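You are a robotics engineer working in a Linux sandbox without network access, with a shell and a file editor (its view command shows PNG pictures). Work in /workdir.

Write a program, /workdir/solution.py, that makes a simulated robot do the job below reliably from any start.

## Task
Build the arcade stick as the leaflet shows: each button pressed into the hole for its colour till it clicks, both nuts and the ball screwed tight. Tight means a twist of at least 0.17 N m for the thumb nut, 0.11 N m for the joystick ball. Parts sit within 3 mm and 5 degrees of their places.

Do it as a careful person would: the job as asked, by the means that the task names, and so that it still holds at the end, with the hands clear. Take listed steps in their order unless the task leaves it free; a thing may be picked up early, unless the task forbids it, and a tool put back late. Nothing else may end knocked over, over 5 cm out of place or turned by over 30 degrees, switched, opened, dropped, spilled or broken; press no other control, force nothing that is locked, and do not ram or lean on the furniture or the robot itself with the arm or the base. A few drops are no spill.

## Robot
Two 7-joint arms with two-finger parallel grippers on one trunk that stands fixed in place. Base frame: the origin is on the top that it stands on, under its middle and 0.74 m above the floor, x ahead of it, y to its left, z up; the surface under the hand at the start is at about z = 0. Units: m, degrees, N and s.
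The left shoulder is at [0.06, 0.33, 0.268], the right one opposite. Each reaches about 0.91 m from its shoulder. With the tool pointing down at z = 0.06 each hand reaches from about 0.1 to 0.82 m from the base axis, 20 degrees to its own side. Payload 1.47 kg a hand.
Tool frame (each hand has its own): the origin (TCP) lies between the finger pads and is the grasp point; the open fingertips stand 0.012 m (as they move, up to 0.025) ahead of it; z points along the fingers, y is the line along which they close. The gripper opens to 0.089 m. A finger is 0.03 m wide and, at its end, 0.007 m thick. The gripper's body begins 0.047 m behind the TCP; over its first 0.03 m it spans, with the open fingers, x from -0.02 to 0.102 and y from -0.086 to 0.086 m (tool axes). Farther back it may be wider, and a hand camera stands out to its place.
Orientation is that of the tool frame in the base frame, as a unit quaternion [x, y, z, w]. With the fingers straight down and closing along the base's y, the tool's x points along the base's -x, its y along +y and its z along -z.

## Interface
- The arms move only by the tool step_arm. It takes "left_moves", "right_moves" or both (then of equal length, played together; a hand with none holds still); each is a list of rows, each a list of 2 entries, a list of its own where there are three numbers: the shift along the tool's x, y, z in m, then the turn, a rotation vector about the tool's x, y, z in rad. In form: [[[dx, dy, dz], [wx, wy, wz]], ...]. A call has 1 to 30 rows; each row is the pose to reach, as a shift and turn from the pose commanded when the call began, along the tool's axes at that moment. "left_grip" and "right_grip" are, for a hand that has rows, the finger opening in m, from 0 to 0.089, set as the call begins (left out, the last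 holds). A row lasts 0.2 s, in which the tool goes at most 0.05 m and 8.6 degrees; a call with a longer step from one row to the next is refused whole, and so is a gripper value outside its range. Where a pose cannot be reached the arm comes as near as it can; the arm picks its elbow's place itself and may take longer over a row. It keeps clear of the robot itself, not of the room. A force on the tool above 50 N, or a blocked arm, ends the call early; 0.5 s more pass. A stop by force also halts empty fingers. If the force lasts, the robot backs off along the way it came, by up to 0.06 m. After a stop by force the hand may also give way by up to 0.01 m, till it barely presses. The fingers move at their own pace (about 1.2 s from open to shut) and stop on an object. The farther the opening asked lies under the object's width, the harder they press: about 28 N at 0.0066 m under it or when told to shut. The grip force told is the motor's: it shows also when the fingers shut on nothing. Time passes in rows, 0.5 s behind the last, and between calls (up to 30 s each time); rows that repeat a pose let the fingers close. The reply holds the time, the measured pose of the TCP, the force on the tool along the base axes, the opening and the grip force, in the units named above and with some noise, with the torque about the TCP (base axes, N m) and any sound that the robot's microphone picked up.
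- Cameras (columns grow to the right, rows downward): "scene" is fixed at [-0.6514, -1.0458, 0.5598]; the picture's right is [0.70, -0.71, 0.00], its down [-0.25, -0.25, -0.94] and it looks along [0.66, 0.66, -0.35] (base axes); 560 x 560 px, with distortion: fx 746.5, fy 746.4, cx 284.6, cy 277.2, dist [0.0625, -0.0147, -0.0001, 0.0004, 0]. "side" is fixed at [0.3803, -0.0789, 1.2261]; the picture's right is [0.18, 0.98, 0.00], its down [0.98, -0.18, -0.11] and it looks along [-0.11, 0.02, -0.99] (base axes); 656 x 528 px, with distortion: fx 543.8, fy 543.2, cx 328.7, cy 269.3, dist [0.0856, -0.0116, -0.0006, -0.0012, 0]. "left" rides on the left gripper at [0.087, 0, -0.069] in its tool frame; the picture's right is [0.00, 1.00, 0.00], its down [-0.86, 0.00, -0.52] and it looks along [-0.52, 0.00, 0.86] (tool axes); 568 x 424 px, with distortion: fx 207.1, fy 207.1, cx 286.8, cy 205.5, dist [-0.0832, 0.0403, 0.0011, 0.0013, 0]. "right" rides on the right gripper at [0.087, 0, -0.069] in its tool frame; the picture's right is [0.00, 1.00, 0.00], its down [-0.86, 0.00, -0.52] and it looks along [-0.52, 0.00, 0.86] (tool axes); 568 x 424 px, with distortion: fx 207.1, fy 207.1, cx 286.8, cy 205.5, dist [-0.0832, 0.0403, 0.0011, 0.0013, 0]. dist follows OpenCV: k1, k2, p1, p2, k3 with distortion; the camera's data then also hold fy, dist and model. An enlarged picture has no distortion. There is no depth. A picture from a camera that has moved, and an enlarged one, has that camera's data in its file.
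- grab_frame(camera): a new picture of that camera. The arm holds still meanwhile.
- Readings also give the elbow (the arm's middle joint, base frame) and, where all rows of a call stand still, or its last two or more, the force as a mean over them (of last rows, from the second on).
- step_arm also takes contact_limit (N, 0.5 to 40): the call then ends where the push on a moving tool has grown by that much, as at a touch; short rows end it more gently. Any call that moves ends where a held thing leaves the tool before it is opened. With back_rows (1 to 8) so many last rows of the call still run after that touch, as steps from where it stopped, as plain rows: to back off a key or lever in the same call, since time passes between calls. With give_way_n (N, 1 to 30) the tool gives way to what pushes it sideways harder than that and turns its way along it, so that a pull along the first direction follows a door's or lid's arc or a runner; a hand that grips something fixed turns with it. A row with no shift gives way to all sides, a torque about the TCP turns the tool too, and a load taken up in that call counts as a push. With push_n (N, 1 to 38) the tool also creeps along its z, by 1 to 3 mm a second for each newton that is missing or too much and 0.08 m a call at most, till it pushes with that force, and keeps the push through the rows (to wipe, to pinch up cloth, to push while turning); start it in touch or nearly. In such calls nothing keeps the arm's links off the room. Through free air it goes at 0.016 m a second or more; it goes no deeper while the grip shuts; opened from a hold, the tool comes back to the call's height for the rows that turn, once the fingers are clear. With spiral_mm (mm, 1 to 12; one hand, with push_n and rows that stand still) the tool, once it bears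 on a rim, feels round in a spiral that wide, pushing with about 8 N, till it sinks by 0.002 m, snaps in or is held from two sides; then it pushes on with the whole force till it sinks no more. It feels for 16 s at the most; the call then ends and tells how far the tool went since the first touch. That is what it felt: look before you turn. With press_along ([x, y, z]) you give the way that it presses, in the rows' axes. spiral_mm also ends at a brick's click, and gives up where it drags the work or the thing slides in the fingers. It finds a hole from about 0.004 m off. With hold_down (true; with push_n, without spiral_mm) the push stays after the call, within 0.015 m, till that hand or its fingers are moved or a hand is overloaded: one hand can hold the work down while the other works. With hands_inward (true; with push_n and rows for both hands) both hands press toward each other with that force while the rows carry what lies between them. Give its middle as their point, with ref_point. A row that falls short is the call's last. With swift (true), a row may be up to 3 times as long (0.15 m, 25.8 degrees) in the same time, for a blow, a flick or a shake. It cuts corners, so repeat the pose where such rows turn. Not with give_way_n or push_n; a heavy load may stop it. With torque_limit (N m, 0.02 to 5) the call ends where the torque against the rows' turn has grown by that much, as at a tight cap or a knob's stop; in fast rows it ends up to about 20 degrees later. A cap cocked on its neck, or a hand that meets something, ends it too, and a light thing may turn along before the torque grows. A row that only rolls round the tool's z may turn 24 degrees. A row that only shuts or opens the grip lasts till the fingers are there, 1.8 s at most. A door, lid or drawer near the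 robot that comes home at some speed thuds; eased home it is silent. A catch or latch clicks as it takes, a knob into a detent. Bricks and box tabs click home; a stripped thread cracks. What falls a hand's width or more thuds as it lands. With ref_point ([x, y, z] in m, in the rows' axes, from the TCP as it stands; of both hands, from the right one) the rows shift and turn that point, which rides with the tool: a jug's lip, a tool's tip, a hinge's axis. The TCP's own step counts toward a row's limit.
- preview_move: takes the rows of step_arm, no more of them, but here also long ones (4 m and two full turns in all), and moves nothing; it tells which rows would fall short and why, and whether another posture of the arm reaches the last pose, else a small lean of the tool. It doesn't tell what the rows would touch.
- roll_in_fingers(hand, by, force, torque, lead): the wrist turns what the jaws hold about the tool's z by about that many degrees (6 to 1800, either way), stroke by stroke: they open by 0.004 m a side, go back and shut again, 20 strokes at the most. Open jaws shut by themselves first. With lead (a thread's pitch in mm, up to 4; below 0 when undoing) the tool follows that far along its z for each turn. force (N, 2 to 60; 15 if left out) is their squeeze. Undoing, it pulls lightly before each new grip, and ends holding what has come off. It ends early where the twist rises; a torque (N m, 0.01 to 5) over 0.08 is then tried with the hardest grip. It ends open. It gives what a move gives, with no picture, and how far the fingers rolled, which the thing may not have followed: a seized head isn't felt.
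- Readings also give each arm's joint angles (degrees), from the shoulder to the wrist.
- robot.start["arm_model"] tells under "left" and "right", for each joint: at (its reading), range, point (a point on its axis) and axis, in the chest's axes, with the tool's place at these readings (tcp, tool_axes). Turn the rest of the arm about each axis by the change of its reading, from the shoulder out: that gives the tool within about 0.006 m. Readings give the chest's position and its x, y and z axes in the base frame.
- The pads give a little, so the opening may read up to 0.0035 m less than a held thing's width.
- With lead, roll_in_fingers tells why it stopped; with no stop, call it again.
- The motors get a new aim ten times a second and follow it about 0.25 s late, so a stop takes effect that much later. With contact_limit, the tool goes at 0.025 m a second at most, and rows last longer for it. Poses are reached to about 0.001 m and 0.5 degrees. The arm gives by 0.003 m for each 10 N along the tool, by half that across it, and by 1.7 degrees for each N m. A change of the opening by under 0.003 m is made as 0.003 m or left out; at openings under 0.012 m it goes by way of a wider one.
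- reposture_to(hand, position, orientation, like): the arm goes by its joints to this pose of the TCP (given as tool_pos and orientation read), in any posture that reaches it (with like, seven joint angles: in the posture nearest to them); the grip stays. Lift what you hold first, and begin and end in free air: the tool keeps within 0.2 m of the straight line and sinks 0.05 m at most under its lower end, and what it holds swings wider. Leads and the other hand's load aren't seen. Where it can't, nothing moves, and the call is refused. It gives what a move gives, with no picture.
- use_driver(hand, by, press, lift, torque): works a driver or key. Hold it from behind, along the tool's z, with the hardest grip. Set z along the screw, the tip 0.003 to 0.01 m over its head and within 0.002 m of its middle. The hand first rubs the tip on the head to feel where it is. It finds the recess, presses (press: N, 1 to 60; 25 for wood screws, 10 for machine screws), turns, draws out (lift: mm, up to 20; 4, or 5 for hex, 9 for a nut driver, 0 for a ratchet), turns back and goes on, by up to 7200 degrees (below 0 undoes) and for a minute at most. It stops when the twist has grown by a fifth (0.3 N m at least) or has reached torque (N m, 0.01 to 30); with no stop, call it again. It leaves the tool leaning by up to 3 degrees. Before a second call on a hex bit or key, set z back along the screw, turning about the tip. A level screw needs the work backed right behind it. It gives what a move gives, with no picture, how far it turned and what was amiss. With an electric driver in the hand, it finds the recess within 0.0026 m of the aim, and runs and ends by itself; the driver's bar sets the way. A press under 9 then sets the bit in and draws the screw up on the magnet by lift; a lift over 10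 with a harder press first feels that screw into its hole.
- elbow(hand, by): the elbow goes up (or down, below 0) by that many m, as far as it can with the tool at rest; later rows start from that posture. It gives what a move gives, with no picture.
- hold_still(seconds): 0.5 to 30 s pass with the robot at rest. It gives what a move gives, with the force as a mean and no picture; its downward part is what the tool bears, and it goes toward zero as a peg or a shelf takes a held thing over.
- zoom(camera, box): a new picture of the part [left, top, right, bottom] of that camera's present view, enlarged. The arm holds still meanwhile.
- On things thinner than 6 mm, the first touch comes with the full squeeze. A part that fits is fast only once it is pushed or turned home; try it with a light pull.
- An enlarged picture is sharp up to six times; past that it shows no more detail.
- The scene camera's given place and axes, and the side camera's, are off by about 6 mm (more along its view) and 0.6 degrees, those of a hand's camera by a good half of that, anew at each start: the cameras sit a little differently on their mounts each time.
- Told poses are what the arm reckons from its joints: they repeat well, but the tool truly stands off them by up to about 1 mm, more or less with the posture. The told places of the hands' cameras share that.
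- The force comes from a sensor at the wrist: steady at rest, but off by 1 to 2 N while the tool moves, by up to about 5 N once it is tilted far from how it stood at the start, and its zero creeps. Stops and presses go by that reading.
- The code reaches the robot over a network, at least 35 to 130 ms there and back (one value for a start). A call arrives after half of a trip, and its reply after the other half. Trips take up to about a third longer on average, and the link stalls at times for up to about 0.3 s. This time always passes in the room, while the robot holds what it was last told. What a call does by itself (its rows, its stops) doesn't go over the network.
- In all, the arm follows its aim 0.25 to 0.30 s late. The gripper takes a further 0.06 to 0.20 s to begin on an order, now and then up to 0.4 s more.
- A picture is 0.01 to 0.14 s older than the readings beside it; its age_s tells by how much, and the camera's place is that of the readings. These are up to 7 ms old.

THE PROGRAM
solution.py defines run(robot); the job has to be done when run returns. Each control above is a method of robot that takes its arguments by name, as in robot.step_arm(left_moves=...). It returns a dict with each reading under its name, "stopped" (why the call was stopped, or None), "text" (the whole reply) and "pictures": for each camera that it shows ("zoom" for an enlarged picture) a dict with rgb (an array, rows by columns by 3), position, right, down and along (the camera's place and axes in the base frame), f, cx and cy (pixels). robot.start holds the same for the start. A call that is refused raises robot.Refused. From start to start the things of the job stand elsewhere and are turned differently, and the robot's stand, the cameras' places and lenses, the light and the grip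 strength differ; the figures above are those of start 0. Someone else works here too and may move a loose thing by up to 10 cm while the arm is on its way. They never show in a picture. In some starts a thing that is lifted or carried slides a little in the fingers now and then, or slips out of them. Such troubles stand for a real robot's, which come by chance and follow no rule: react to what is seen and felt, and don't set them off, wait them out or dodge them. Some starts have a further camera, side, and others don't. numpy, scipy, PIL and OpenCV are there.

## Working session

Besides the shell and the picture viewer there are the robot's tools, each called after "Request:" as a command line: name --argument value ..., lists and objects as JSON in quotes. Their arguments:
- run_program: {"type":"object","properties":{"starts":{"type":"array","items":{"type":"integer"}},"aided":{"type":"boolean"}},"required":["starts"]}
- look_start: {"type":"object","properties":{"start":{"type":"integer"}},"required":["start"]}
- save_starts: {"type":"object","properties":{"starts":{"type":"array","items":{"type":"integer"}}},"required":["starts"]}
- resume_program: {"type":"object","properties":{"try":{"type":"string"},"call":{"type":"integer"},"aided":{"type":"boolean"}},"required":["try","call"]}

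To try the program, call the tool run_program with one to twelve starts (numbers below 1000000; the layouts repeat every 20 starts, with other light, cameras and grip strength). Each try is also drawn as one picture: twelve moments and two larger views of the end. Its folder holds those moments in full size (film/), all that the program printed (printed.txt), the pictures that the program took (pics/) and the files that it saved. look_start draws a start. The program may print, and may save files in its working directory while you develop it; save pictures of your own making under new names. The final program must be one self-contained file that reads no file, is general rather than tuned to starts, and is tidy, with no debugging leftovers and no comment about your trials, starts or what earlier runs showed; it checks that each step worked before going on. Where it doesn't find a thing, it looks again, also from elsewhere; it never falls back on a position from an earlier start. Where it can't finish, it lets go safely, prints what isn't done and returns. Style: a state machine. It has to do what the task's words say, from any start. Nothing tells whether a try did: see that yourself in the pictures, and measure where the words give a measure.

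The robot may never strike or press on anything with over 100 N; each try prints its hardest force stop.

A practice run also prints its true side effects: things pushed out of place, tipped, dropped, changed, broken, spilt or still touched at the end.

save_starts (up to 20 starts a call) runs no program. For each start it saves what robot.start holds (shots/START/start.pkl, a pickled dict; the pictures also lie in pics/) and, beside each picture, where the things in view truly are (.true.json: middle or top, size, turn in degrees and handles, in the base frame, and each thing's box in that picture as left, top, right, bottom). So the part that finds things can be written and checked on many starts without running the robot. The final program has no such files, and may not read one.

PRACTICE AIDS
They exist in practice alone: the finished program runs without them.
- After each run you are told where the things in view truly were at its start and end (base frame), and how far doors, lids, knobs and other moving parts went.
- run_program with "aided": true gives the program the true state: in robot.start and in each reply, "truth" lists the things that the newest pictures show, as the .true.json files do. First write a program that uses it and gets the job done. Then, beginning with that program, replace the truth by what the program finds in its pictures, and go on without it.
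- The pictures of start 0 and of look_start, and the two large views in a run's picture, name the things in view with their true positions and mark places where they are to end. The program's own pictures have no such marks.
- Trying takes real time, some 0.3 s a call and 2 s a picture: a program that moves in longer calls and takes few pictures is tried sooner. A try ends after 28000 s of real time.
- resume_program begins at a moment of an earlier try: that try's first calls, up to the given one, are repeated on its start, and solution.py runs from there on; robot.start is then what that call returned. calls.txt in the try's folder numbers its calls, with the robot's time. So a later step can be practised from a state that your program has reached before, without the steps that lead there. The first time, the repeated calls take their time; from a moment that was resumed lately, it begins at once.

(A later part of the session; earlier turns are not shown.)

```bash
cd /workdir && wc -l src/*.py && cat src/s6_plan.py
```

```text
   482 src/s1_geom.py
   276 src/s2_models.py
   255 src/s3_arm.py
   274 src/s4_see.py
   112 src/s5_scene.py
   264 src/s6_plan.py
   205 src/s7_pilot.py
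   526 src/s8_job.py
  2394 total


# ---------------------------------------------------------------- which arm takes a part how, and by which way

PANEL_HOLE_PAIRS = [((-15, 5), (61, -20)), ((-15, 5), (23, -20)), ((-15, 5), (-15, -35)), ((-15, -35), (23, 20))]
LEANS = (0, -15, -30, 25, 60)  # from the camera nearly on the table to the gripper's back nearly on it
RELAY_COST = 3.0
THREAD_STROKE = 160
COLUMN_BERTH = 80 * MM  # the robot keeps its hand this far from the axis of the arm's base


@dataclass
class Grasp:
    """The tool's pose in the part's frame; the fingers' opening round the part, on it, and as ordered for the grip."""
    tool: Pose
    opening: float
    width: float
    cost: float = 0.0
    can_seat: bool = True
    swing: float = 0.0
    shut: float = 0.0


@dataclass
class Move:
    arm: Arm
    grasp: Grasp
    start: Pose
    goal: Pose
    cost: float
    seats: bool = True


def pinch(frame, width, cost=0.0, can_seat=True):
    """The grasp that has the middle between the fingertips at frame."""
    return Grasp(frame @ Pose([0, 0, -fingertips(width)]), width + 20 * MM, width, cost, can_seat)


def panel_grasps(pose):
    """The leaning fingers dip a corner each into two holes."""
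    depth = min(10.5 * MM, pose.p[2] + 2 * MM)
    for pair in PANEL_HOLE_PAIRS:
        for a, b in (np.array(pair) * MM, np.array(pair[::-1]) * MM):
            span = gap(a, b)
            tool = tool_at([*(a + b) / 2, -depth], heading(b - a) + 90, 45) @ Pose([15 * MM, 0, -fingertips(span - 30 * MM)])
            for swing in (0, 30, -30, 60, -60):
                yield Grasp(tool, span - 9 * MM, span - 27 * MM, 0.05 / span + abs(swing) / 60, True, swing, span - 37 * MM)


def leaning_grasps(part, yaw):
    """The fingers take the part's waist with their lower corner, which stays off what the part rests on."""
    kind = part.kind
    tilt = part.pose.tilt if kind is not BOARD and part.pose.tilt > 2 else 0
    support = part.pose(UP * CARD.z1)[2] if kind is BOARD else part.skin[:, 2].min()
    depth = part.pose(UP * kind.waist * MM)[2] - support - 1.5 * MM
    from_tip = np.clip(0.45 * depth, 3.5 * MM, 7 * MM)
    for lean, side in itertools.product(LEANS, (1, -1) if 0 < tilt < 178 else (1,)):
        sine, cosine = abs(np.sin(np.radians(lean))), np.cos(np.radians(lean))
        from_edge = min(15 * MM, (depth - from_tip * cosine) / max(sine, 1e-6))
        if from_edge > 3 * MM and (lean or tilt):
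            frame = tool_at(UP * kind.waist * MM, yaw, lean - side * tilt) @ Pose([np.sign(lean) * (15 * MM - from_edge), 0, from_tip])
            yield pinch(frame, kind.girth * MM, 0.5 + abs(lean) / 100, False)


def grasps(part):
    kind = part.kind
    if kind is PANEL:
        yield from panel_grasps(part.pose)
        return
    for yaw in (0, 180) if kind is BOARD else (0,):
        yield pinch(tool_at(UP * kind.tips * MM, yaw), kind.width * MM)
        yield from leaning_grasps(part, yaw)
    for yaw in (90, 270) if kind is BOARD else ():
        yield pinch(tool_at(UP * kind.tips * MM, yaw), 2 * BLOCK.half[0], 0.5)
    if kind in SMALL_KINDS and 60 < part.pose.tilt < 120:
        length = kind.skin[:, 2].max()
        for side in (1, -1):
            by_its_ends = Pose([5 * MM, 0, length / 2], np.array([[0, side, 0], [0, 0, side], [1, 0, 0]]).T)
            yield pinch(by_its_ends, length, 1.0, False)


def release_opening(kind, grasp):
    """Just wide enough to let go."""
    return grasp.opening - 3 * MM if kind is PANEL else grasp.width + (12 if kind in (BOARD, JOYSTICK) else 7) * MM


def ramp(value, scale):
    return np.maximum(0.0, value / scale) ** 2


class Planner:
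    """Chooses the arm, the grasp and the place to bring a part to."""

    def __init__(self, arms, scene):
        self.arms, self.scene = arms, scene
        self.failed = []

    def other(self, arm):
        return next(other for other in self.arms if other is not arm)

    def distance_cost(self, arm, point):
        radius, apart = gap(point, arm.base), gap(point, self.other(arm).base)
        return ramp(0.22 - radius, 0.05) + ramp(0.125 - radius, 0.004) + ramp(radius - 0.55, 0.06) + ramp(0.26 - apart, 0.035)

    def strain(self, arm, tool, swing, screws):
        """How awkward a pose is for an arm; one that screws needs room to turn to the right."""
        cost = self.distance_cost(arm, tool([0, 0, -0.2]))
        q = None if cost > 12 else arm.chain.posture(tool, swing)
        if q is None:
            return np.inf
        if screws:
            cost += ((arm.bearing(tool)[2] - (15 if turned_over(q) else THREAD_STROKE / 2)) / 20) ** 2
        tried = [difference(tool, pose) for who, pose in self.failed if who is arm]
        return (cost + turned_over(q) + (q[6] / 150) ** 4 + ramp(abs(q[4]) - 70, 60) * (not turned_over(q))
                + sum(10.0 for distance, angle in tried if distance < 25 * MM and angle < 20))

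    def best_pose(self, arm, grasp, poses, bodies, slack=0.5 * MM, screws=False):
        """The cost and the best of these poses of a part. The fingers may reach a few times slack below the table."""
        tools = [pose @ grasp.tool for pose in poses]
        skin = gripper_skin(grasp.opening)
        points = np.array([tool(skin) for tool in tools])
        costs = ramp(-points[..., 2].min(axis=1), slack)
        costs[costs > 6] = np.inf
        known, unknown = self.scene.clearance(points[costs < np.inf], bodies)
        costs[costs < np.inf] += 4 * np.exp(-known / (3 * MM)) + 4 * np.exp(-unknown / (12 * MM))
        costs += ramp(np.array([abs(tool.R[2, 1]) for tool in tools]) - 0.2, 0.15)
        costs += ramp(COLUMN_BERTH - gap(points, arm.base).min(axis=1), 5 * MM)
        best = (np.inf, poses[0])
        for k in np.argsort(costs):
            if costs[k] < best[0]:
                best = min(best, (costs[k] + self.strain(arm, tools[k], grasp.swing, screws), poses[k]), key=lambda entry: entry[0])
        return best

    def moves(self, arm, part, goals, seats):
        """The ways of bringing a part to one of the goals in one grip."""
        kind, bodies = part.kind, self.scene.bodies(but=part)
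        for grasp in grasps(part):
            if seats and not grasp.can_seat:
                continue
            first, start = self.best_pose(arm, grasp, kind.same_poses(part.pose), bodies)
            if first < np.inf:
                slim = replace(grasp, opening=release_opening(kind, grasp))
                second, end = self.best_pose(arm, slim, goals, bodies, 5 * MM, seats and kind in TIGHT)
                if second < np.inf and (kind is not PANEL or self.same_posture(arm, grasp, start, end)):
                    yield Move(arm, grasp, start, end, first + second + grasp.cost, seats)

    @staticmethod
    def same_posture(arm, grasp, start, end):
        """Whether the wrist needn't turn over between the two."""
        a, b = (arm.chain.posture(pose @ grasp.tool, grasp.swing) for pose in (start, end))
        return abs(a[2] - b[2]) < 20 and abs(a[4] - b[4]) < 130 and abs(a[6] - b[6]) < 170

    def rest_for(self, part, arm, then):
        """A free place where arm can put the part down and then can take it up; a toppled part needs more room."""
        places, room = self.scene.free_places(part.kind.radius + 20 * MM, part)
        toppled = part.pose.tilt > 45
        costs = (self.distance_cost(arm, places) + self.distance_cost(then, places) + gap(places, part.pose.p)
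                 + gap(places, self.scene.case.p) + ramp(0.05 + 0.04 * toppled - room, 0.03)
                 + toppled * ramp(0.36 - gap(places, arm.base), 0.05))
        return flat(*places[np.argmin(costs)], self.scene.case.yaw) if len(places) else None

    def rest_near(self, part, arm, grasp):
        """A free place and turn for putting down a part that is in the hand."""
        rest = self.rest_for(part, arm, arm)
        cost, pose = (np.inf, None) if rest is None else self.best_pose(
            arm, grasp, part.kind.same_poses(rest), self.scene.bodies(), 5 * MM)
        return pose if cost < np.inf else part.pose

    def relays(self, part, seat):
        """Moves that put the part down again: within better reach, upright, or on its side on the way to that."""
        kind = part.kind
        then = min(self.arms, key=lambda arm: self.distance_cost(arm, seat.p))
        for arm in self.arms:
            rest = self.rest_for(part, arm, then)
            if rest is None:
                continue
            moved = Part(kind, rest)
            onward = min((move.cost for move in self.moves(then, moved, kind.same_poses(seat), True)), default=np.inf)
            choices = [(RELAY_COST, kind.same_poses(rest))]
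            if part.pose.tilt > 45:
                across = heading(rest.p - arm.base) + np.array([90, -90])
                choices.append((5 * RELAY_COST, [kind.resting(rest.p, yaw, 90) @ flat(0, 0, 0, spin)
                                                 for yaw in across for spin in (0, 180)]))
            for extra, goals in choices:
                for move in self.moves(arm, part, goals, False):
                    yield replace(move, cost=move.cost + extra + onward)

    def plan(self, part, goal, seats=True):
        """The best next move for a part on its way to a goal."""
        options = [move for arm in self.arms for move in self.moves(arm, part, part.kind.same_poses(goal), seats)]
        if part.kind is not PANEL and min((move.cost for move in options), default=np.inf) > RELAY_COST:
            options += self.relays(part, goal)
        return min((move for move in options if move.cost < np.inf), key=lambda move: move.cost, default=None)


class Router:
    """Finds ways for the hand. They are made of knots: azimuth and radius round the arm's base, and share of the turn."""

    def __init__(self, planner):
        self.planner, self.scene, self.grid = planner, planner.scene, planner.scene.grid

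    def routes(self, arm, end, load=None):
        """Lists of poses from the arm's aim to end, the best first. load is a held part and the tool's pose in its frame.

        A held part stays low and off holes and other parts, so that it comes to no harm if it falls."""
        part, grip = load or (None, None)
        skin, tops = gripper_skin(arm.width), self.scene.tops(but=part)
        ways = [self.ring_way(arm, end, 0.0, 1.0), self.ring_way(arm, end, 0.26, 0.40)]
        if part is None:
            tops = np.maximum(tops, max((other.skin[:, 2].max() for other in self.scene.loose), default=0.0)) + 7 * MM
        else:
            skin = np.concatenate([skin, grip.inverse()(part.kind.skin)])
            ways += [self.safe_way(arm, end, part.kind.radius, tops)] * (part.kind is not PANEL)
        tops = cv2.dilate(np.where(tops > 0.3, 0.07, tops), disc(3)) + 5 * MM
        paths = [self.lifted(self.sweep(arm, arm.aim, end, knots), skin, tops, part is None) + [end] for knots in ways]
        peaks = [max(pose.p[2] for pose in path) for path in paths]
        return paths[2:] + (paths[:2] if peaks[0] < peaks[1] + 30 * MM else paths[1::-1])

    @staticmethod
    def ring_way(arm, end, inner, outer):
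        """In or out to a ring between these radii, round it, and on to end."""
        (azimuth0, radius0, _), (azimuth1, radius1, _) = arm.bearing(arm.aim), arm.bearing(end)
        ring0, ring1 = np.clip([radius0, radius1], inner, outer)
        return np.array([[azimuth0, radius0, 0], [azimuth0, ring0, 0], [azimuth1, ring1, 1], [azimuth1, radius1, 1]])

    def safe_way(self, arm, end, radius, tops):
        """The way along which a part of that radius would fall least far."""
        cover = disc((max(radius, 22 * MM) + 20 * MM) / self.grid.step)
        needed = np.maximum(cv2.dilate(tops, cover), cv2.dilate(tops, disc(0.13 / self.grid.step)) - 0.08)
        fall = needed - cv2.erode(tops, cover)
        cost = 1 + fall / (6 * MM) + 5 * np.minimum(self.planner.distance_cost(arm, self.grid.xy), 100)
        places = uniform_filter1d(self.grid.cheapest_way(cost, arm.aim.p, end.p), 5, axis=0, mode="nearest")
        places = np.vstack([arm.aim.p[:2], places[4:-3:4], end.p[:2]]) - arm.base[:2]
        return np.column_stack([heading(places.T), gap(places, [0, 0]), np.linspace(0, 1, len(places))])

    def sweep(self, arm, start, end, knots):
        """Poses at short steps along the knots.

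        A tool that changes its lean points down on the way; one that keeps leaning far turns the short way."""
        leans = [Pose(R=about_z(-tool_yaw(pose)) @ pose.R) for pose in (start, end)]
        if difference(*leans)[1] > 20:
            first, last = (tool_at(pose.p, tool_yaw(pose)) for pose in (start, end))
            return ([between(start, first, k / 6) for k in range(6)] + self.sweep(arm, first, last, knots)
                    + [between(last, end, k / 6) for k in range(1, 7)])
        (azimuth0, _, turn0), (azimuth1, _, turn1) = arm.bearing(start), arm.bearing(end)
        if start.R[2, 2] > -0.8:
            turn1 = turn0 + azimuth0 - azimuth1 + wrap(tool_yaw(end) - tool_yaw(start))
        turning = abs(turn1 - turn0) + difference(*leans)[1]
        poses = [start]
        for a, b in zip(knots, knots[1:]):
            swing, stretch, share = np.abs(b - a)
            count = int(np.ceil(max(np.hypot(np.radians(swing) * max(a[1], b[1]), stretch) / 0.024, (swing + share * turning) / 8)))
            for azimuth, radius, share in np.linspace(a, b, count + 1)[1:]:
                place = arm.polar(azimuth, radius, start.p[2] + (end.p[2] - start.p[2]) * share).p
                poses.append(Pose(place, about_z(azimuth + 180 + turn0 + (turn1 - turn0) * share) @ between(*leans, share).R))
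        return poses

    def lifted(self, poses, skin, tops, no_lower):
        """The poses, each at the height at which these points of the hand clear the tops."""
        points = np.array([pose(skin) for pose in poses])
        heights = np.array([pose.p[2] for pose in poses])
        needed = maximum_filter1d(heights + (self.grid.read(tops, points) - points[..., 2]).max(axis=1), 3)
        needed = np.maximum(needed, heights) if no_lower else needed
        return [pose.raised(height - pose.p[2]) for pose, height in zip(poses, needed)]
```

```bash
cd /workdir && cat src/s7_pilot.py
```

```text
# ---------------------------------------------------------------- getting about and looking round

HUB_Z = 0.2
LOOKOUT_Z = 0.33


class Pilot:
    """Takes one hand at a time from place to place, while the other waits aside."""

    def __init__(self, planner):
        self.planner, self.scene, self.router = planner, planner.scene, Router(planner)

    @staticmethod
    def hub(arm, tool, inner=0.26, outer=0.42):
        """A pose high over the table, near the tool's, where the arm can change its posture."""
        radii = gap([tool.p, tool([0, 0, -0.2])], arm.base)
        outward = max(inner - radii.min(), min(0.0, outer - radii.max()))
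        return tool.shifted(unit((tool.p - arm.base) * [1, 1, 0]) * outward + UP * max(0.0, HUB_Z - tool.p[2]))

    def follow(self, arm, target, height, load):
        """Goes by rows to that height over target, if they also reach down to it; tells whether they do."""
        for path in self.router.routes(arm, target.raised(height), load):
            if arm.can_follow(path + [target]):
                arm.move(*path, speed=0.2 if load is None else 0.125)
                return True
        return False

    def withdraw(self, arm, load=None):
        """Goes to where the arm can change its posture."""
        hub = self.hub(arm, arm.aim)
        if difference(hub, arm.aim)[0] < 15 * MM:
            return
        above = arm.aim.raised(hub.p[2] - arm.aim.p[2])
        if not any(self.follow(arm, goal, 0.0, load) for goal in (hub, above)):
            arm.raise_elbow()
            arm.glide(self.router.routes(arm, hub, load)[0])
        if arm.aim.p[2] < HUB_Z - 30 * MM:
            raise Trouble(f"the {arm.name} hand does not get clear")

    def park(self, arm):
        if not arm.parked:
            self.withdraw(arm)
            beside_case = 0.0 if self.scene.case is None else self.scene.case.p[1] + 0.12
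            azimuth = -65 if arm.name == "right" else np.degrees(np.arcsin(np.clip(beside_case / 0.38, -0.1, 0.95)))
            arm.reposture(arm.polar(azimuth, 0.38, LOOKOUT_Z))
            arm.parked = True

    def wake(self, arm):
        self.park(self.planner.other(arm))
        arm.parked = False

    def visit(self, arm, lookout, at_once=False):
        """Goes to a pose high over the table; tells whether the arm got there."""
        self.wake(arm)
        if not at_once:
            self.withdraw(arm)
        try:
            arm.reposture(lookout)
        except Trouble:
            return False
        return True

    def travel(self, arm, target, height, swing=0, load=None, opening=None):
        """Goes to that height over target, in a posture that gets down to it."""
        self.wake(arm)
        if load is not None and self.follow(arm, target, height, load):
            return
        self.withdraw(arm, load)
        if opening is not None and abs(opening - arm.width) > 3 * MM:
            arm.grip(opening)
        usual, posture = self.hub(arm, target), arm.chain.posture(target, swing)
        ways = [(usual, arm.chain.posture(usual, swing))] + [(self.hub(arm, target, inner, 1.0), posture) for inner in (0.17, 0.21)]
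        for hub, posture in ways:
            try:
                arm.reposture(hub, posture)
            except Trouble:
                if load is not None and not arm.holds:
                    raise
                continue
            if self.follow(arm, target, height, load):
                return
        raise Trouble(f"the {arm.name} arm finds no way to its place")


class Scout:
    """Finds the parts and the leaflet's colour plan, and enters them in the scene."""

    def __init__(self, pilot):
        self.pilot, self.scene, self.arms = pilot, pilot.scene, pilot.planner.arms
        self.hues = None
        self.lost = None  # the kind that may lie in any way, and on the case too
        self.dismissed = []

    def lookouts(self, arm, radius=0.36, turn=0, lean=22):
        """A fan of poses that overlooks the arm's share of the table."""
        side = 1 if arm.name == "left" else -1
        poses = [arm.polar(side * azimuth, radius, LOOKOUT_Z, turn, lean) for azimuth in range(-75, 101, 25)]
        return [pose for pose in poses if abs(pose.p[1] - self.scene.case.p[1]) < 0.6]

    def arm_for(self, place):
        return min(self.arms, key=lambda arm: gap(arm.base, place) + 0.1 * arm.parked)

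    def lookouts_over(self, place, arm):
        """Poses that look down on place from three sides."""
        azimuth, radius, _ = arm.bearing(Pose(place))
        z = 0.25 if self.lost is PANEL else HUB_Z
        return [arm.polar(azimuth, np.clip(radius, 0.26, 0.52), z, turn) for turn in (0, 120, -120)]

    def look(self, arm):
        view = arm.look()
        self.scene.carve(view)
        self.notice_plates(arm, view)
        for corners in leaflet_plans(view) if self.hues is None else []:
            self.hues = self.hues or read_plan(arm.zoom(corners, 8 * MM))
        self.notice_blobs(arm, view, Grid(view.pose.p - 0.42, view.pose.p + 0.42, 2 * MM), 0)
        if self.scene.covered and self.lost in SMALL_KINDS and self.scene.lacks(self.lost):
            self.notice_blobs(arm, view, Grid(self.scene.case.p - 0.18, self.scene.case.p + 0.18, 2 * MM), PANEL_Z)

    def notice_plates(self, arm, view):
        for kind, usual, others in ((PANEL, 28, (4, 50, 70)), (BOARD, 8, (20, 45))):
            if self.scene.lacks(kind):
                fit = find_plate(kind, view, [usual], False)
                if kind is self.lost and fit.support < 0.85:
                    fit = find_plate(kind, view, [usual, *others], True)
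                if fit.support > 0.6:
                    zoom = arm.zoom(fit.pose(kind.skin), 8 * MM)
                    fit = best_fit(kind.model, either_way(fit.pose), [zoom], lying_freedom(kind, fit.pose), 3 * MM)
                    self.scene.add(Part(kind, fit.pose))

    def notice_blobs(self, arm, view, grid, level):
        """Looks closer at what may be a missing part, and at what has turned up on the bare table."""
        scene = self.scene
        known = scene.bodies() + [(scene.case, [CASE])] * (level == 0)
        for hue, place, area in blobs(view, grid, level * MM, known):
            kinds = [JOYSTICK] if hue == "grey" and area > 2000 else [kind for kind in SMALL_KINDS if kind.hue == hue]
            if level:
                levels = {kind: (PANEL_Z, PANEL_Z - 21) for kind in kinds if kind is self.lost and scene.over_case(place)}
            else:
                wanted = any(scene.lacks(kind) for kind in kinds) or scene.grid.read(scene.heights, place) == 0
                levels = {kind: kind.rests for kind in kinds if wanted and not scene.over_case(place)}
            if levels and self.is_new(place) and not self.examine(arm, [place], levels, 65 if area > 2000 else 40):
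                self.dismissed.append(place)

    def is_new(self, place):
        known = any(gap(part.pose(part.kind.middle), place) < min(part.kind.radius, 35 * MM) + 3 * MM for part in self.scene.loose)
        in_reach = place[0] > -0.08 and min(gap(place, arm.base) for arm in self.arms) < 0.72
        return in_reach and not known and sum(gap(place, other) < 15 * MM for other in self.dismissed) < 3

    def examine(self, arm, places, levels, margin):
        """Enters the part that an enlarged view shows at one of the places; tells whether there is one."""
        on_case = self.scene.over_case(places[0])
        blockers = [body for body in self.scene.assembly() if body[1] in (CASE_HULL, PANEL.hull) and on_case]
        part = identify(arm.zoom(places, margin * MM), places, levels, self.lost, blockers)
        if part is None or self.scene.is_seated(part):
            return False
        self.scene.add(part)
        return True

    def examine_case(self, arm, seat, near):
        """Looks for the lost part where it makes no patch of its own: at its seat, and in the open case."""
        kind = seat.kind
        if kind in (BOARD, PANEL) or not self.scene.lacks(kind) or not self.scene.over_case(near):
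            return
        middle, z = seat.pose(kind.middle), seat.pose.p[2] / MM
        if gap(middle, near) < 50 * MM:
            self.examine(arm, [middle], {kind: (z, z + 4) + (z + 24.5,) * (kind is DUST_WASHER)}, 45)
        if kind is JOYSTICK and self.scene.lacks(kind):
            steps = np.array([0, -14, 14, -28, 28]) * MM
            self.examine(arm, [np.array([near[0] + x, near[1] + y, 0.03]) for x in steps for y in steps], {kind: (11,)}, 45)

    def search_round(self, seat, near):
        """Looks for a lost part round the place where it was last."""
        arm = self.arm_for(near)
        for lookout in self.lookouts_over(near, arm):
            if self.scene.lacks(seat.kind) and self.pilot.visit(arm, lookout):
                self.look(arm)
                self.examine_case(arm, seat, near)

    def search(self, found, near):
        """Looks from more and more places, first at what lies round near, till found() holds."""
        for radius, turn, lean in ((0.36, 0, 22), (0.30, 0, 0), (0.40, 90, 0), (0.40, -90, 0), (0.42, 180, 15)):
            self.dismissed = []
            for arm in sorted(self.arms, key=lambda arm: gap(arm.base, near)):
                for lookout in sorted(self.lookouts(arm, radius, turn, lean), key=lambda pose: gap(pose.p, near)):
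                    if self.pilot.visit(arm, lookout):
                        self.look(arm)
                    if found():
                        return True
        return False

    def find_bore(self, ball):
        """Sets the ball's pose by its bore; tells whether that shows from any side."""
        arm = self.arm_for(ball.pose.p)
        for lookout in self.lookouts_over(ball.pose.p, arm):
            if self.pilot.visit(arm, lookout):
                view = arm.zoom(ball.skin, 10 * MM)
                upright = Pose(ball.pose(BALL_CENTRE) - BALL_CENTRE)
                ball.pose = fit_model(ball_model, upright, [view], freedom((5, 5, 2), (0, 0, 0)), 6 * MM).pose
                pose = ball_attitude(view, ball.pose)
                if pose is not None:
                    ball.pose = pose
                    return True
        return False
```

```bash
cd /workdir && cat src/s3_arm.py
```

```text
# ---------------------------------------------------------------- kinematics

TOOL_DOWN = np.diag([-1.0, 1.0, -1.0])


def tool_at(p, yaw, lean=0.0):
    """The tool pointing down with its camera looking toward yaw; lean tips the wrist that way, camera on top."""
    return Pose(p, tipped(yaw, lean) @ TOOL_DOWN)


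def tool_yaw(tool):
    return heading(tool.R[:, 1]) - 90


class Chain:
    """The kinematics of one arm. Angles are in degrees."""

    def __init__(self, model, chest):
        self.zero = np.array(model["at"], float)
        self.limits = np.array(model["range"], float) + np.outer([8, 8, 8, 0, 8, 8, 8], [1, -1])
        self.points = chest(model["point"])
        self.axes = unit(np.array(model["axis"], float)) @ chest.R.T
        self.tool = chest @ Pose(model["tcp"], Rotation.from_matrix(np.array(model["tool_axes"]).T).as_matrix())
        self.shoulder = self.points[1]

    def forward(self, q):
        """The tool's pose, and a point on each joint's axis and the axis."""
        R, p = np.eye(3), np.zeros(3)
        points, axes = np.empty((7, 3)), np.empty((7, 3))
        for i, angle in enumerate(np.radians(q - self.zero)):
            points[i], axes[i] = R @ self.points[i] + p, R @ self.axes[i]
            R = R @ rotation(self.axes[i] * angle)
            p = points[i] - R @ self.points[i]
        return Pose(p, R) @ self.tool, points, axes

    def follow(self, target, q, free):
        """The posture next to q that reaches target by the free joints, or None."""
        q = np.array(q, float)
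        for _ in range(30):
            tool, points, axes = self.forward(q)
            error = np.concatenate([target.p - tool.p, 0.3 * cv2.Rodrigues(target.R @ tool.R.T)[0][:, 0]])
            size = np.linalg.norm(error)
            if size < 0.8 * MM:
                return q
            jacobian = np.vstack([np.cross(axes, tool.p - points).T, 0.3 * axes.T]) * free
            step = jacobian.T @ np.linalg.solve(jacobian @ jacobian.T + 1e-4 * np.eye(6), error * min(1, 0.1 / size))
            q += np.degrees(step)
        return None

    def keeps_up(self, path, q):
        """Whether the joints, moving as little as they can, follow the path about in their ranges and with the elbow up."""
        low, high = self.limits[:, 0] - 25, self.limits[:, 1] + 25
        for pose in path:
            q = self.follow(pose, q, np.ones(7))
            if q is None or np.any((q < low) | (q > high)) or self.forward(q)[1][3, 2] < self.shoulder[2] + 0.05:
                return False
        return True

    def settle(self, target, q, fixed):
        """The posture of q's sort that reaches target with one joint fixed, if it is within the joints' ranges."""
        q = np.array(q, float)
        tool = self.forward(q)[0]
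        turn = heading(target([0, 0, -0.2]) - self.shoulder) - heading(tool([0, 0, -0.2]) - self.shoulder)
        q[0] = wrap(turn) * self.axes[0, 2]
        tool, _, axes = self.forward(q)
        q[6] = wrap(tool_yaw(target) - tool_yaw(tool)) * np.sign(axes[6, 2])
        q = self.follow(target, q, np.arange(7) != fixed)
        if q is not None:
            q[6] = wrap(q[6])
            if np.all((self.limits[:, 0] < q) & (q < self.limits[:, 1])):
                return q
        return None

    def posture(self, target, swing=0):
        """The elbow up, or swung aside by that angle; close to the base the wrist is turned over. None: no reach."""
        q = self.settle(target, [0, 0, swing, 120, 0, 60, 0], 2)
        if q is None and gap(target.p, self.shoulder) < 0.23 and target.R[2, 2] < -0.95:
            return self.settle(target, [0, -20, 0, 160, 155, -35, 0], 4)
        return q


def turned_over(posture):
    return posture[5] < -15


def between(a, b, share):
    return Pose(a.p + (b.p - a.p) * share, a.R @ rotation(rotation_vector(a.R.T @ b.R) * share))


def difference(a, b):
    """The distance and the angle between two poses."""
    return np.linalg.norm(a.p - b.p), np.degrees(np.linalg.norm(rotation_vector(a.R.T @ b.R)))


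# ---------------------------------------------------------------- one arm and its camera

class Trouble(Exception):
    """Something did not go as meant; the step has to be taken up again."""


ROW_SECONDS = 0.2
GIVE = 0.38 * MM  # for each newton along the tool


class Arm:
    """Moves one arm and keeps track of the pose that it was last told, its aim."""

    def __init__(self, robot, name):
        self.robot, self.name, self.reply = robot, name, robot.start
        chest = Pose(robot.start["chest position"], np.array(robot.start["chest axes"]).T)
        self.chain = Chain(robot.start["arm_model"][name], chest)
        self.base = self.chain.shoulder * [1, 1, 0]
        self.aim, self.aim_is_exact = self.tool, True
        self.parked = False
        self.clicks = 0
        self.mount = np.zeros(6)
        self.gains = np.ones(3)
        self.lens = View(robot.start["pictures"][name], OPEN)

    def reading(self, key):
        return np.array(self.reply[f"{self.name}_{key}"], float)

    @property
    def tool(self):
        return Pose(self.reading("tool_pos"), Rotation.from_quat(self.reading("orientation")).as_matrix())

    @property
    def width(self):
        return float(self.reading("width"))

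    @property
    def holds(self):
        return self.width > 5 * MM and self.reading("finger_force") > 8

    def call(self, control, **arguments):
        try:
            reply = getattr(self.robot, control)(**arguments)
        except self.robot.Refused as refusal:
            raise Trouble(f"{control} was refused: {refusal}")
        if f"{self.name}_tool_pos" in reply:
            self.reply = reply
        self.clicks += "snap" in reply["text"]
        return reply

    def rows(self, poses):
        steps = [self.aim.inverse() @ pose for pose in poses]
        return {f"{self.name}_moves": [[step.p.tolist(), rotation_vector(step.R).tolist()] for step in steps]}

    def play(self, poses, grip=None, **options):
        """One call of rows; tells whether the tool went all the way."""
        if grip is not None:
            options[f"{self.name}_grip"] = float(np.clip(grip, 0, OPEN))
        reply = self.call("step_arm", **self.rows(poses), **options)
        distance, angle = difference(self.tool, poses[-1])
        arrived = not reply["stopped"] and distance < (4 if self.aim_is_exact else 8) * MM and angle < 3
        went_far = difference(self.aim, poses[-1])[0] > 10 * MM
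        self.aim = poses[-1] if arrived and (self.aim_is_exact or not went_far) else self.tool
        self.aim_is_exact |= went_far or bool(reply["stopped"])
        return arrived

    def push(self, poses, force, **options):
        """Rows under a push along the tool, which is eased off after them."""
        reply = self.call("step_arm", **self.rows(poses), push_n=force, **options)
        self.aim, self.aim_is_exact = self.tool.raised(-GIVE * max(self.reading("ft_force")[2], 0)), False
        if reply["stopped"] and "spiral_mm" not in options:
            raise Trouble(f"the {self.name} hand's push was stopped: {reply['stopped']}")
        self.play([self.tool] * 2)
        self.aim_is_exact = False

    def glide(self, path, speed=0.15, **options):
        """Goes straight from pose to pose; tells whether it got to the last."""
        poses = []
        for start, end in zip([self.aim] + path, path):
            distance, angle = difference(start, end)
            count = max(1, int(np.ceil(max(distance / (speed * ROW_SECONDS), angle / 8.2))))
            poses += [between(start, end, (k + 1) / count) for k in range(count)]
        poses.append(path[-1])
        return all(self.play(poses[k:k + 21], **options) for k in range(0, len(poses), 21))

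    def move(self, *path, **options):
        if not self.glide(list(path), **options):
            raise Trouble(f"the {self.name} hand was stopped short: {self.reply['stopped'] or 'out of reach'}")

    def feel(self, target, force):
        """Goes slowly toward target till it is there or touches something; tells whether it got there."""
        return self.glide([target], contact_limit=force)

    def spin(self, degrees):
        """Turns the tool, which points down, to the left about its own axis."""
        count = max(1, int(np.ceil(abs(degrees) / 20)))
        if not self.play([self.aim @ flat(0, 0, 0, -degrees * min(1, (k + 1) / count)) for k in range(count + 2)]):
            raise Trouble(f"the {self.name} hand does not turn")

    def rows_in_reach(self, poses):
        """How many of these poses the tool would get to, one after the other."""
        short = re.search(r"fall short: row (\d+)", self.call("preview_move", **self.rows(poses))["text"])
        return len(poses) if short is None else int(short[1]) - 1

    def can_follow(self, path):
        picked = [path[k] for k in np.unique(np.linspace(0, len(path) - 1, 30).round().astype(int))]
        return self.chain.keeps_up(picked, self.reading("joint angles")) and self.rows_in_reach(picked) == len(picked)

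    def room_to_spin(self, degrees):
        """As much of that turn to the left as the tool can make, with a little to spare."""
        count = self.rows_in_reach([self.aim @ flat(0, 0, 0, -degrees * k / 20) for k in range(1, 22)])
        return degrees * max(count - 1, 0) / 20

    def grip(self, opening):
        self.play([self.aim] * 3, opening)

    def reposture(self, target, posture=None):
        posture = self.chain.posture(target) if posture is None else posture
        if posture is None:
            raise Trouble(f"the {self.name} arm has no posture for its place")
        reply = self.call("reposture_to", hand=self.name, position=target.p.tolist(),
                          orientation=Rotation.from_matrix(target.R).as_quat().tolist(), like=posture.tolist())
        distance, angle = difference(self.tool, target)
        if reply["stopped"] or distance > 4 * MM or angle > 3:
            self.aim = self.tool
            raise Trouble(f"the {self.name} arm did not get to its place: {reply['stopped']}")
        self.aim, self.aim_is_exact = target, True

    def roll(self, by, torque):
        """Grips, screws on and opens; tells whether the twist has risen to that torque."""
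        reply = self.call("roll_in_fingers", hand=self.name, by=by, torque=torque, lead=1)
        self.aim, self.aim_is_exact = self.tool, False
        return "twist" in reply["text"]

    def raise_elbow(self):
        self.call("elbow", hand=self.name, by=0.15)

    def polar(self, azimuth, radius, z, turn=0.0, lean=0.0):
        """A pose round the arm's own base; with no turn the camera is outboard."""
        return tool_at(self.base + about_z(azimuth)[:, 0] * radius + UP * z, azimuth + 180 + turn, lean)

    def bearing(self, tool):
        """The azimuth, radius and turn of a pose round the arm's own base."""
        azimuth = heading(tool.p - self.base)
        return azimuth, gap(tool.p, self.base), wrap(tool_yaw(tool) - azimuth - 180)

    def look(self):
        return View(self.call("grab_frame", camera=self.name)["pictures"][self.name], self.width, self.mount, self.gains)

    def zoom(self, points, margin):
        """An enlarged picture that takes in these points and a margin round them."""
        local = (self.tool @ CAMERA_IN_TOOL).nudged(self.mount).inverse()(np.reshape(points, (-1, 3)))
        pixels, size = self.lens.pixels(local), self.lens.size
        spare = (margin * self.lens.focal[0] / np.maximum(local[:, 2], 0.02))[:, None]
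        low, high = (pixels - spare).min(axis=0), (pixels + spare).max(axis=0)
        extent = size * np.clip(((high - low) / size).max(), 1 / 6, 0.95)
        corner = np.clip((low + high - extent) / 2, 0, size - extent)
        reply = self.call("zoom", camera=self.name, box=[int(v) for v in (*corner, *(corner + extent))])
        return View(reply["pictures"]["zoom"], self.width, self.mount, self.gains)
```

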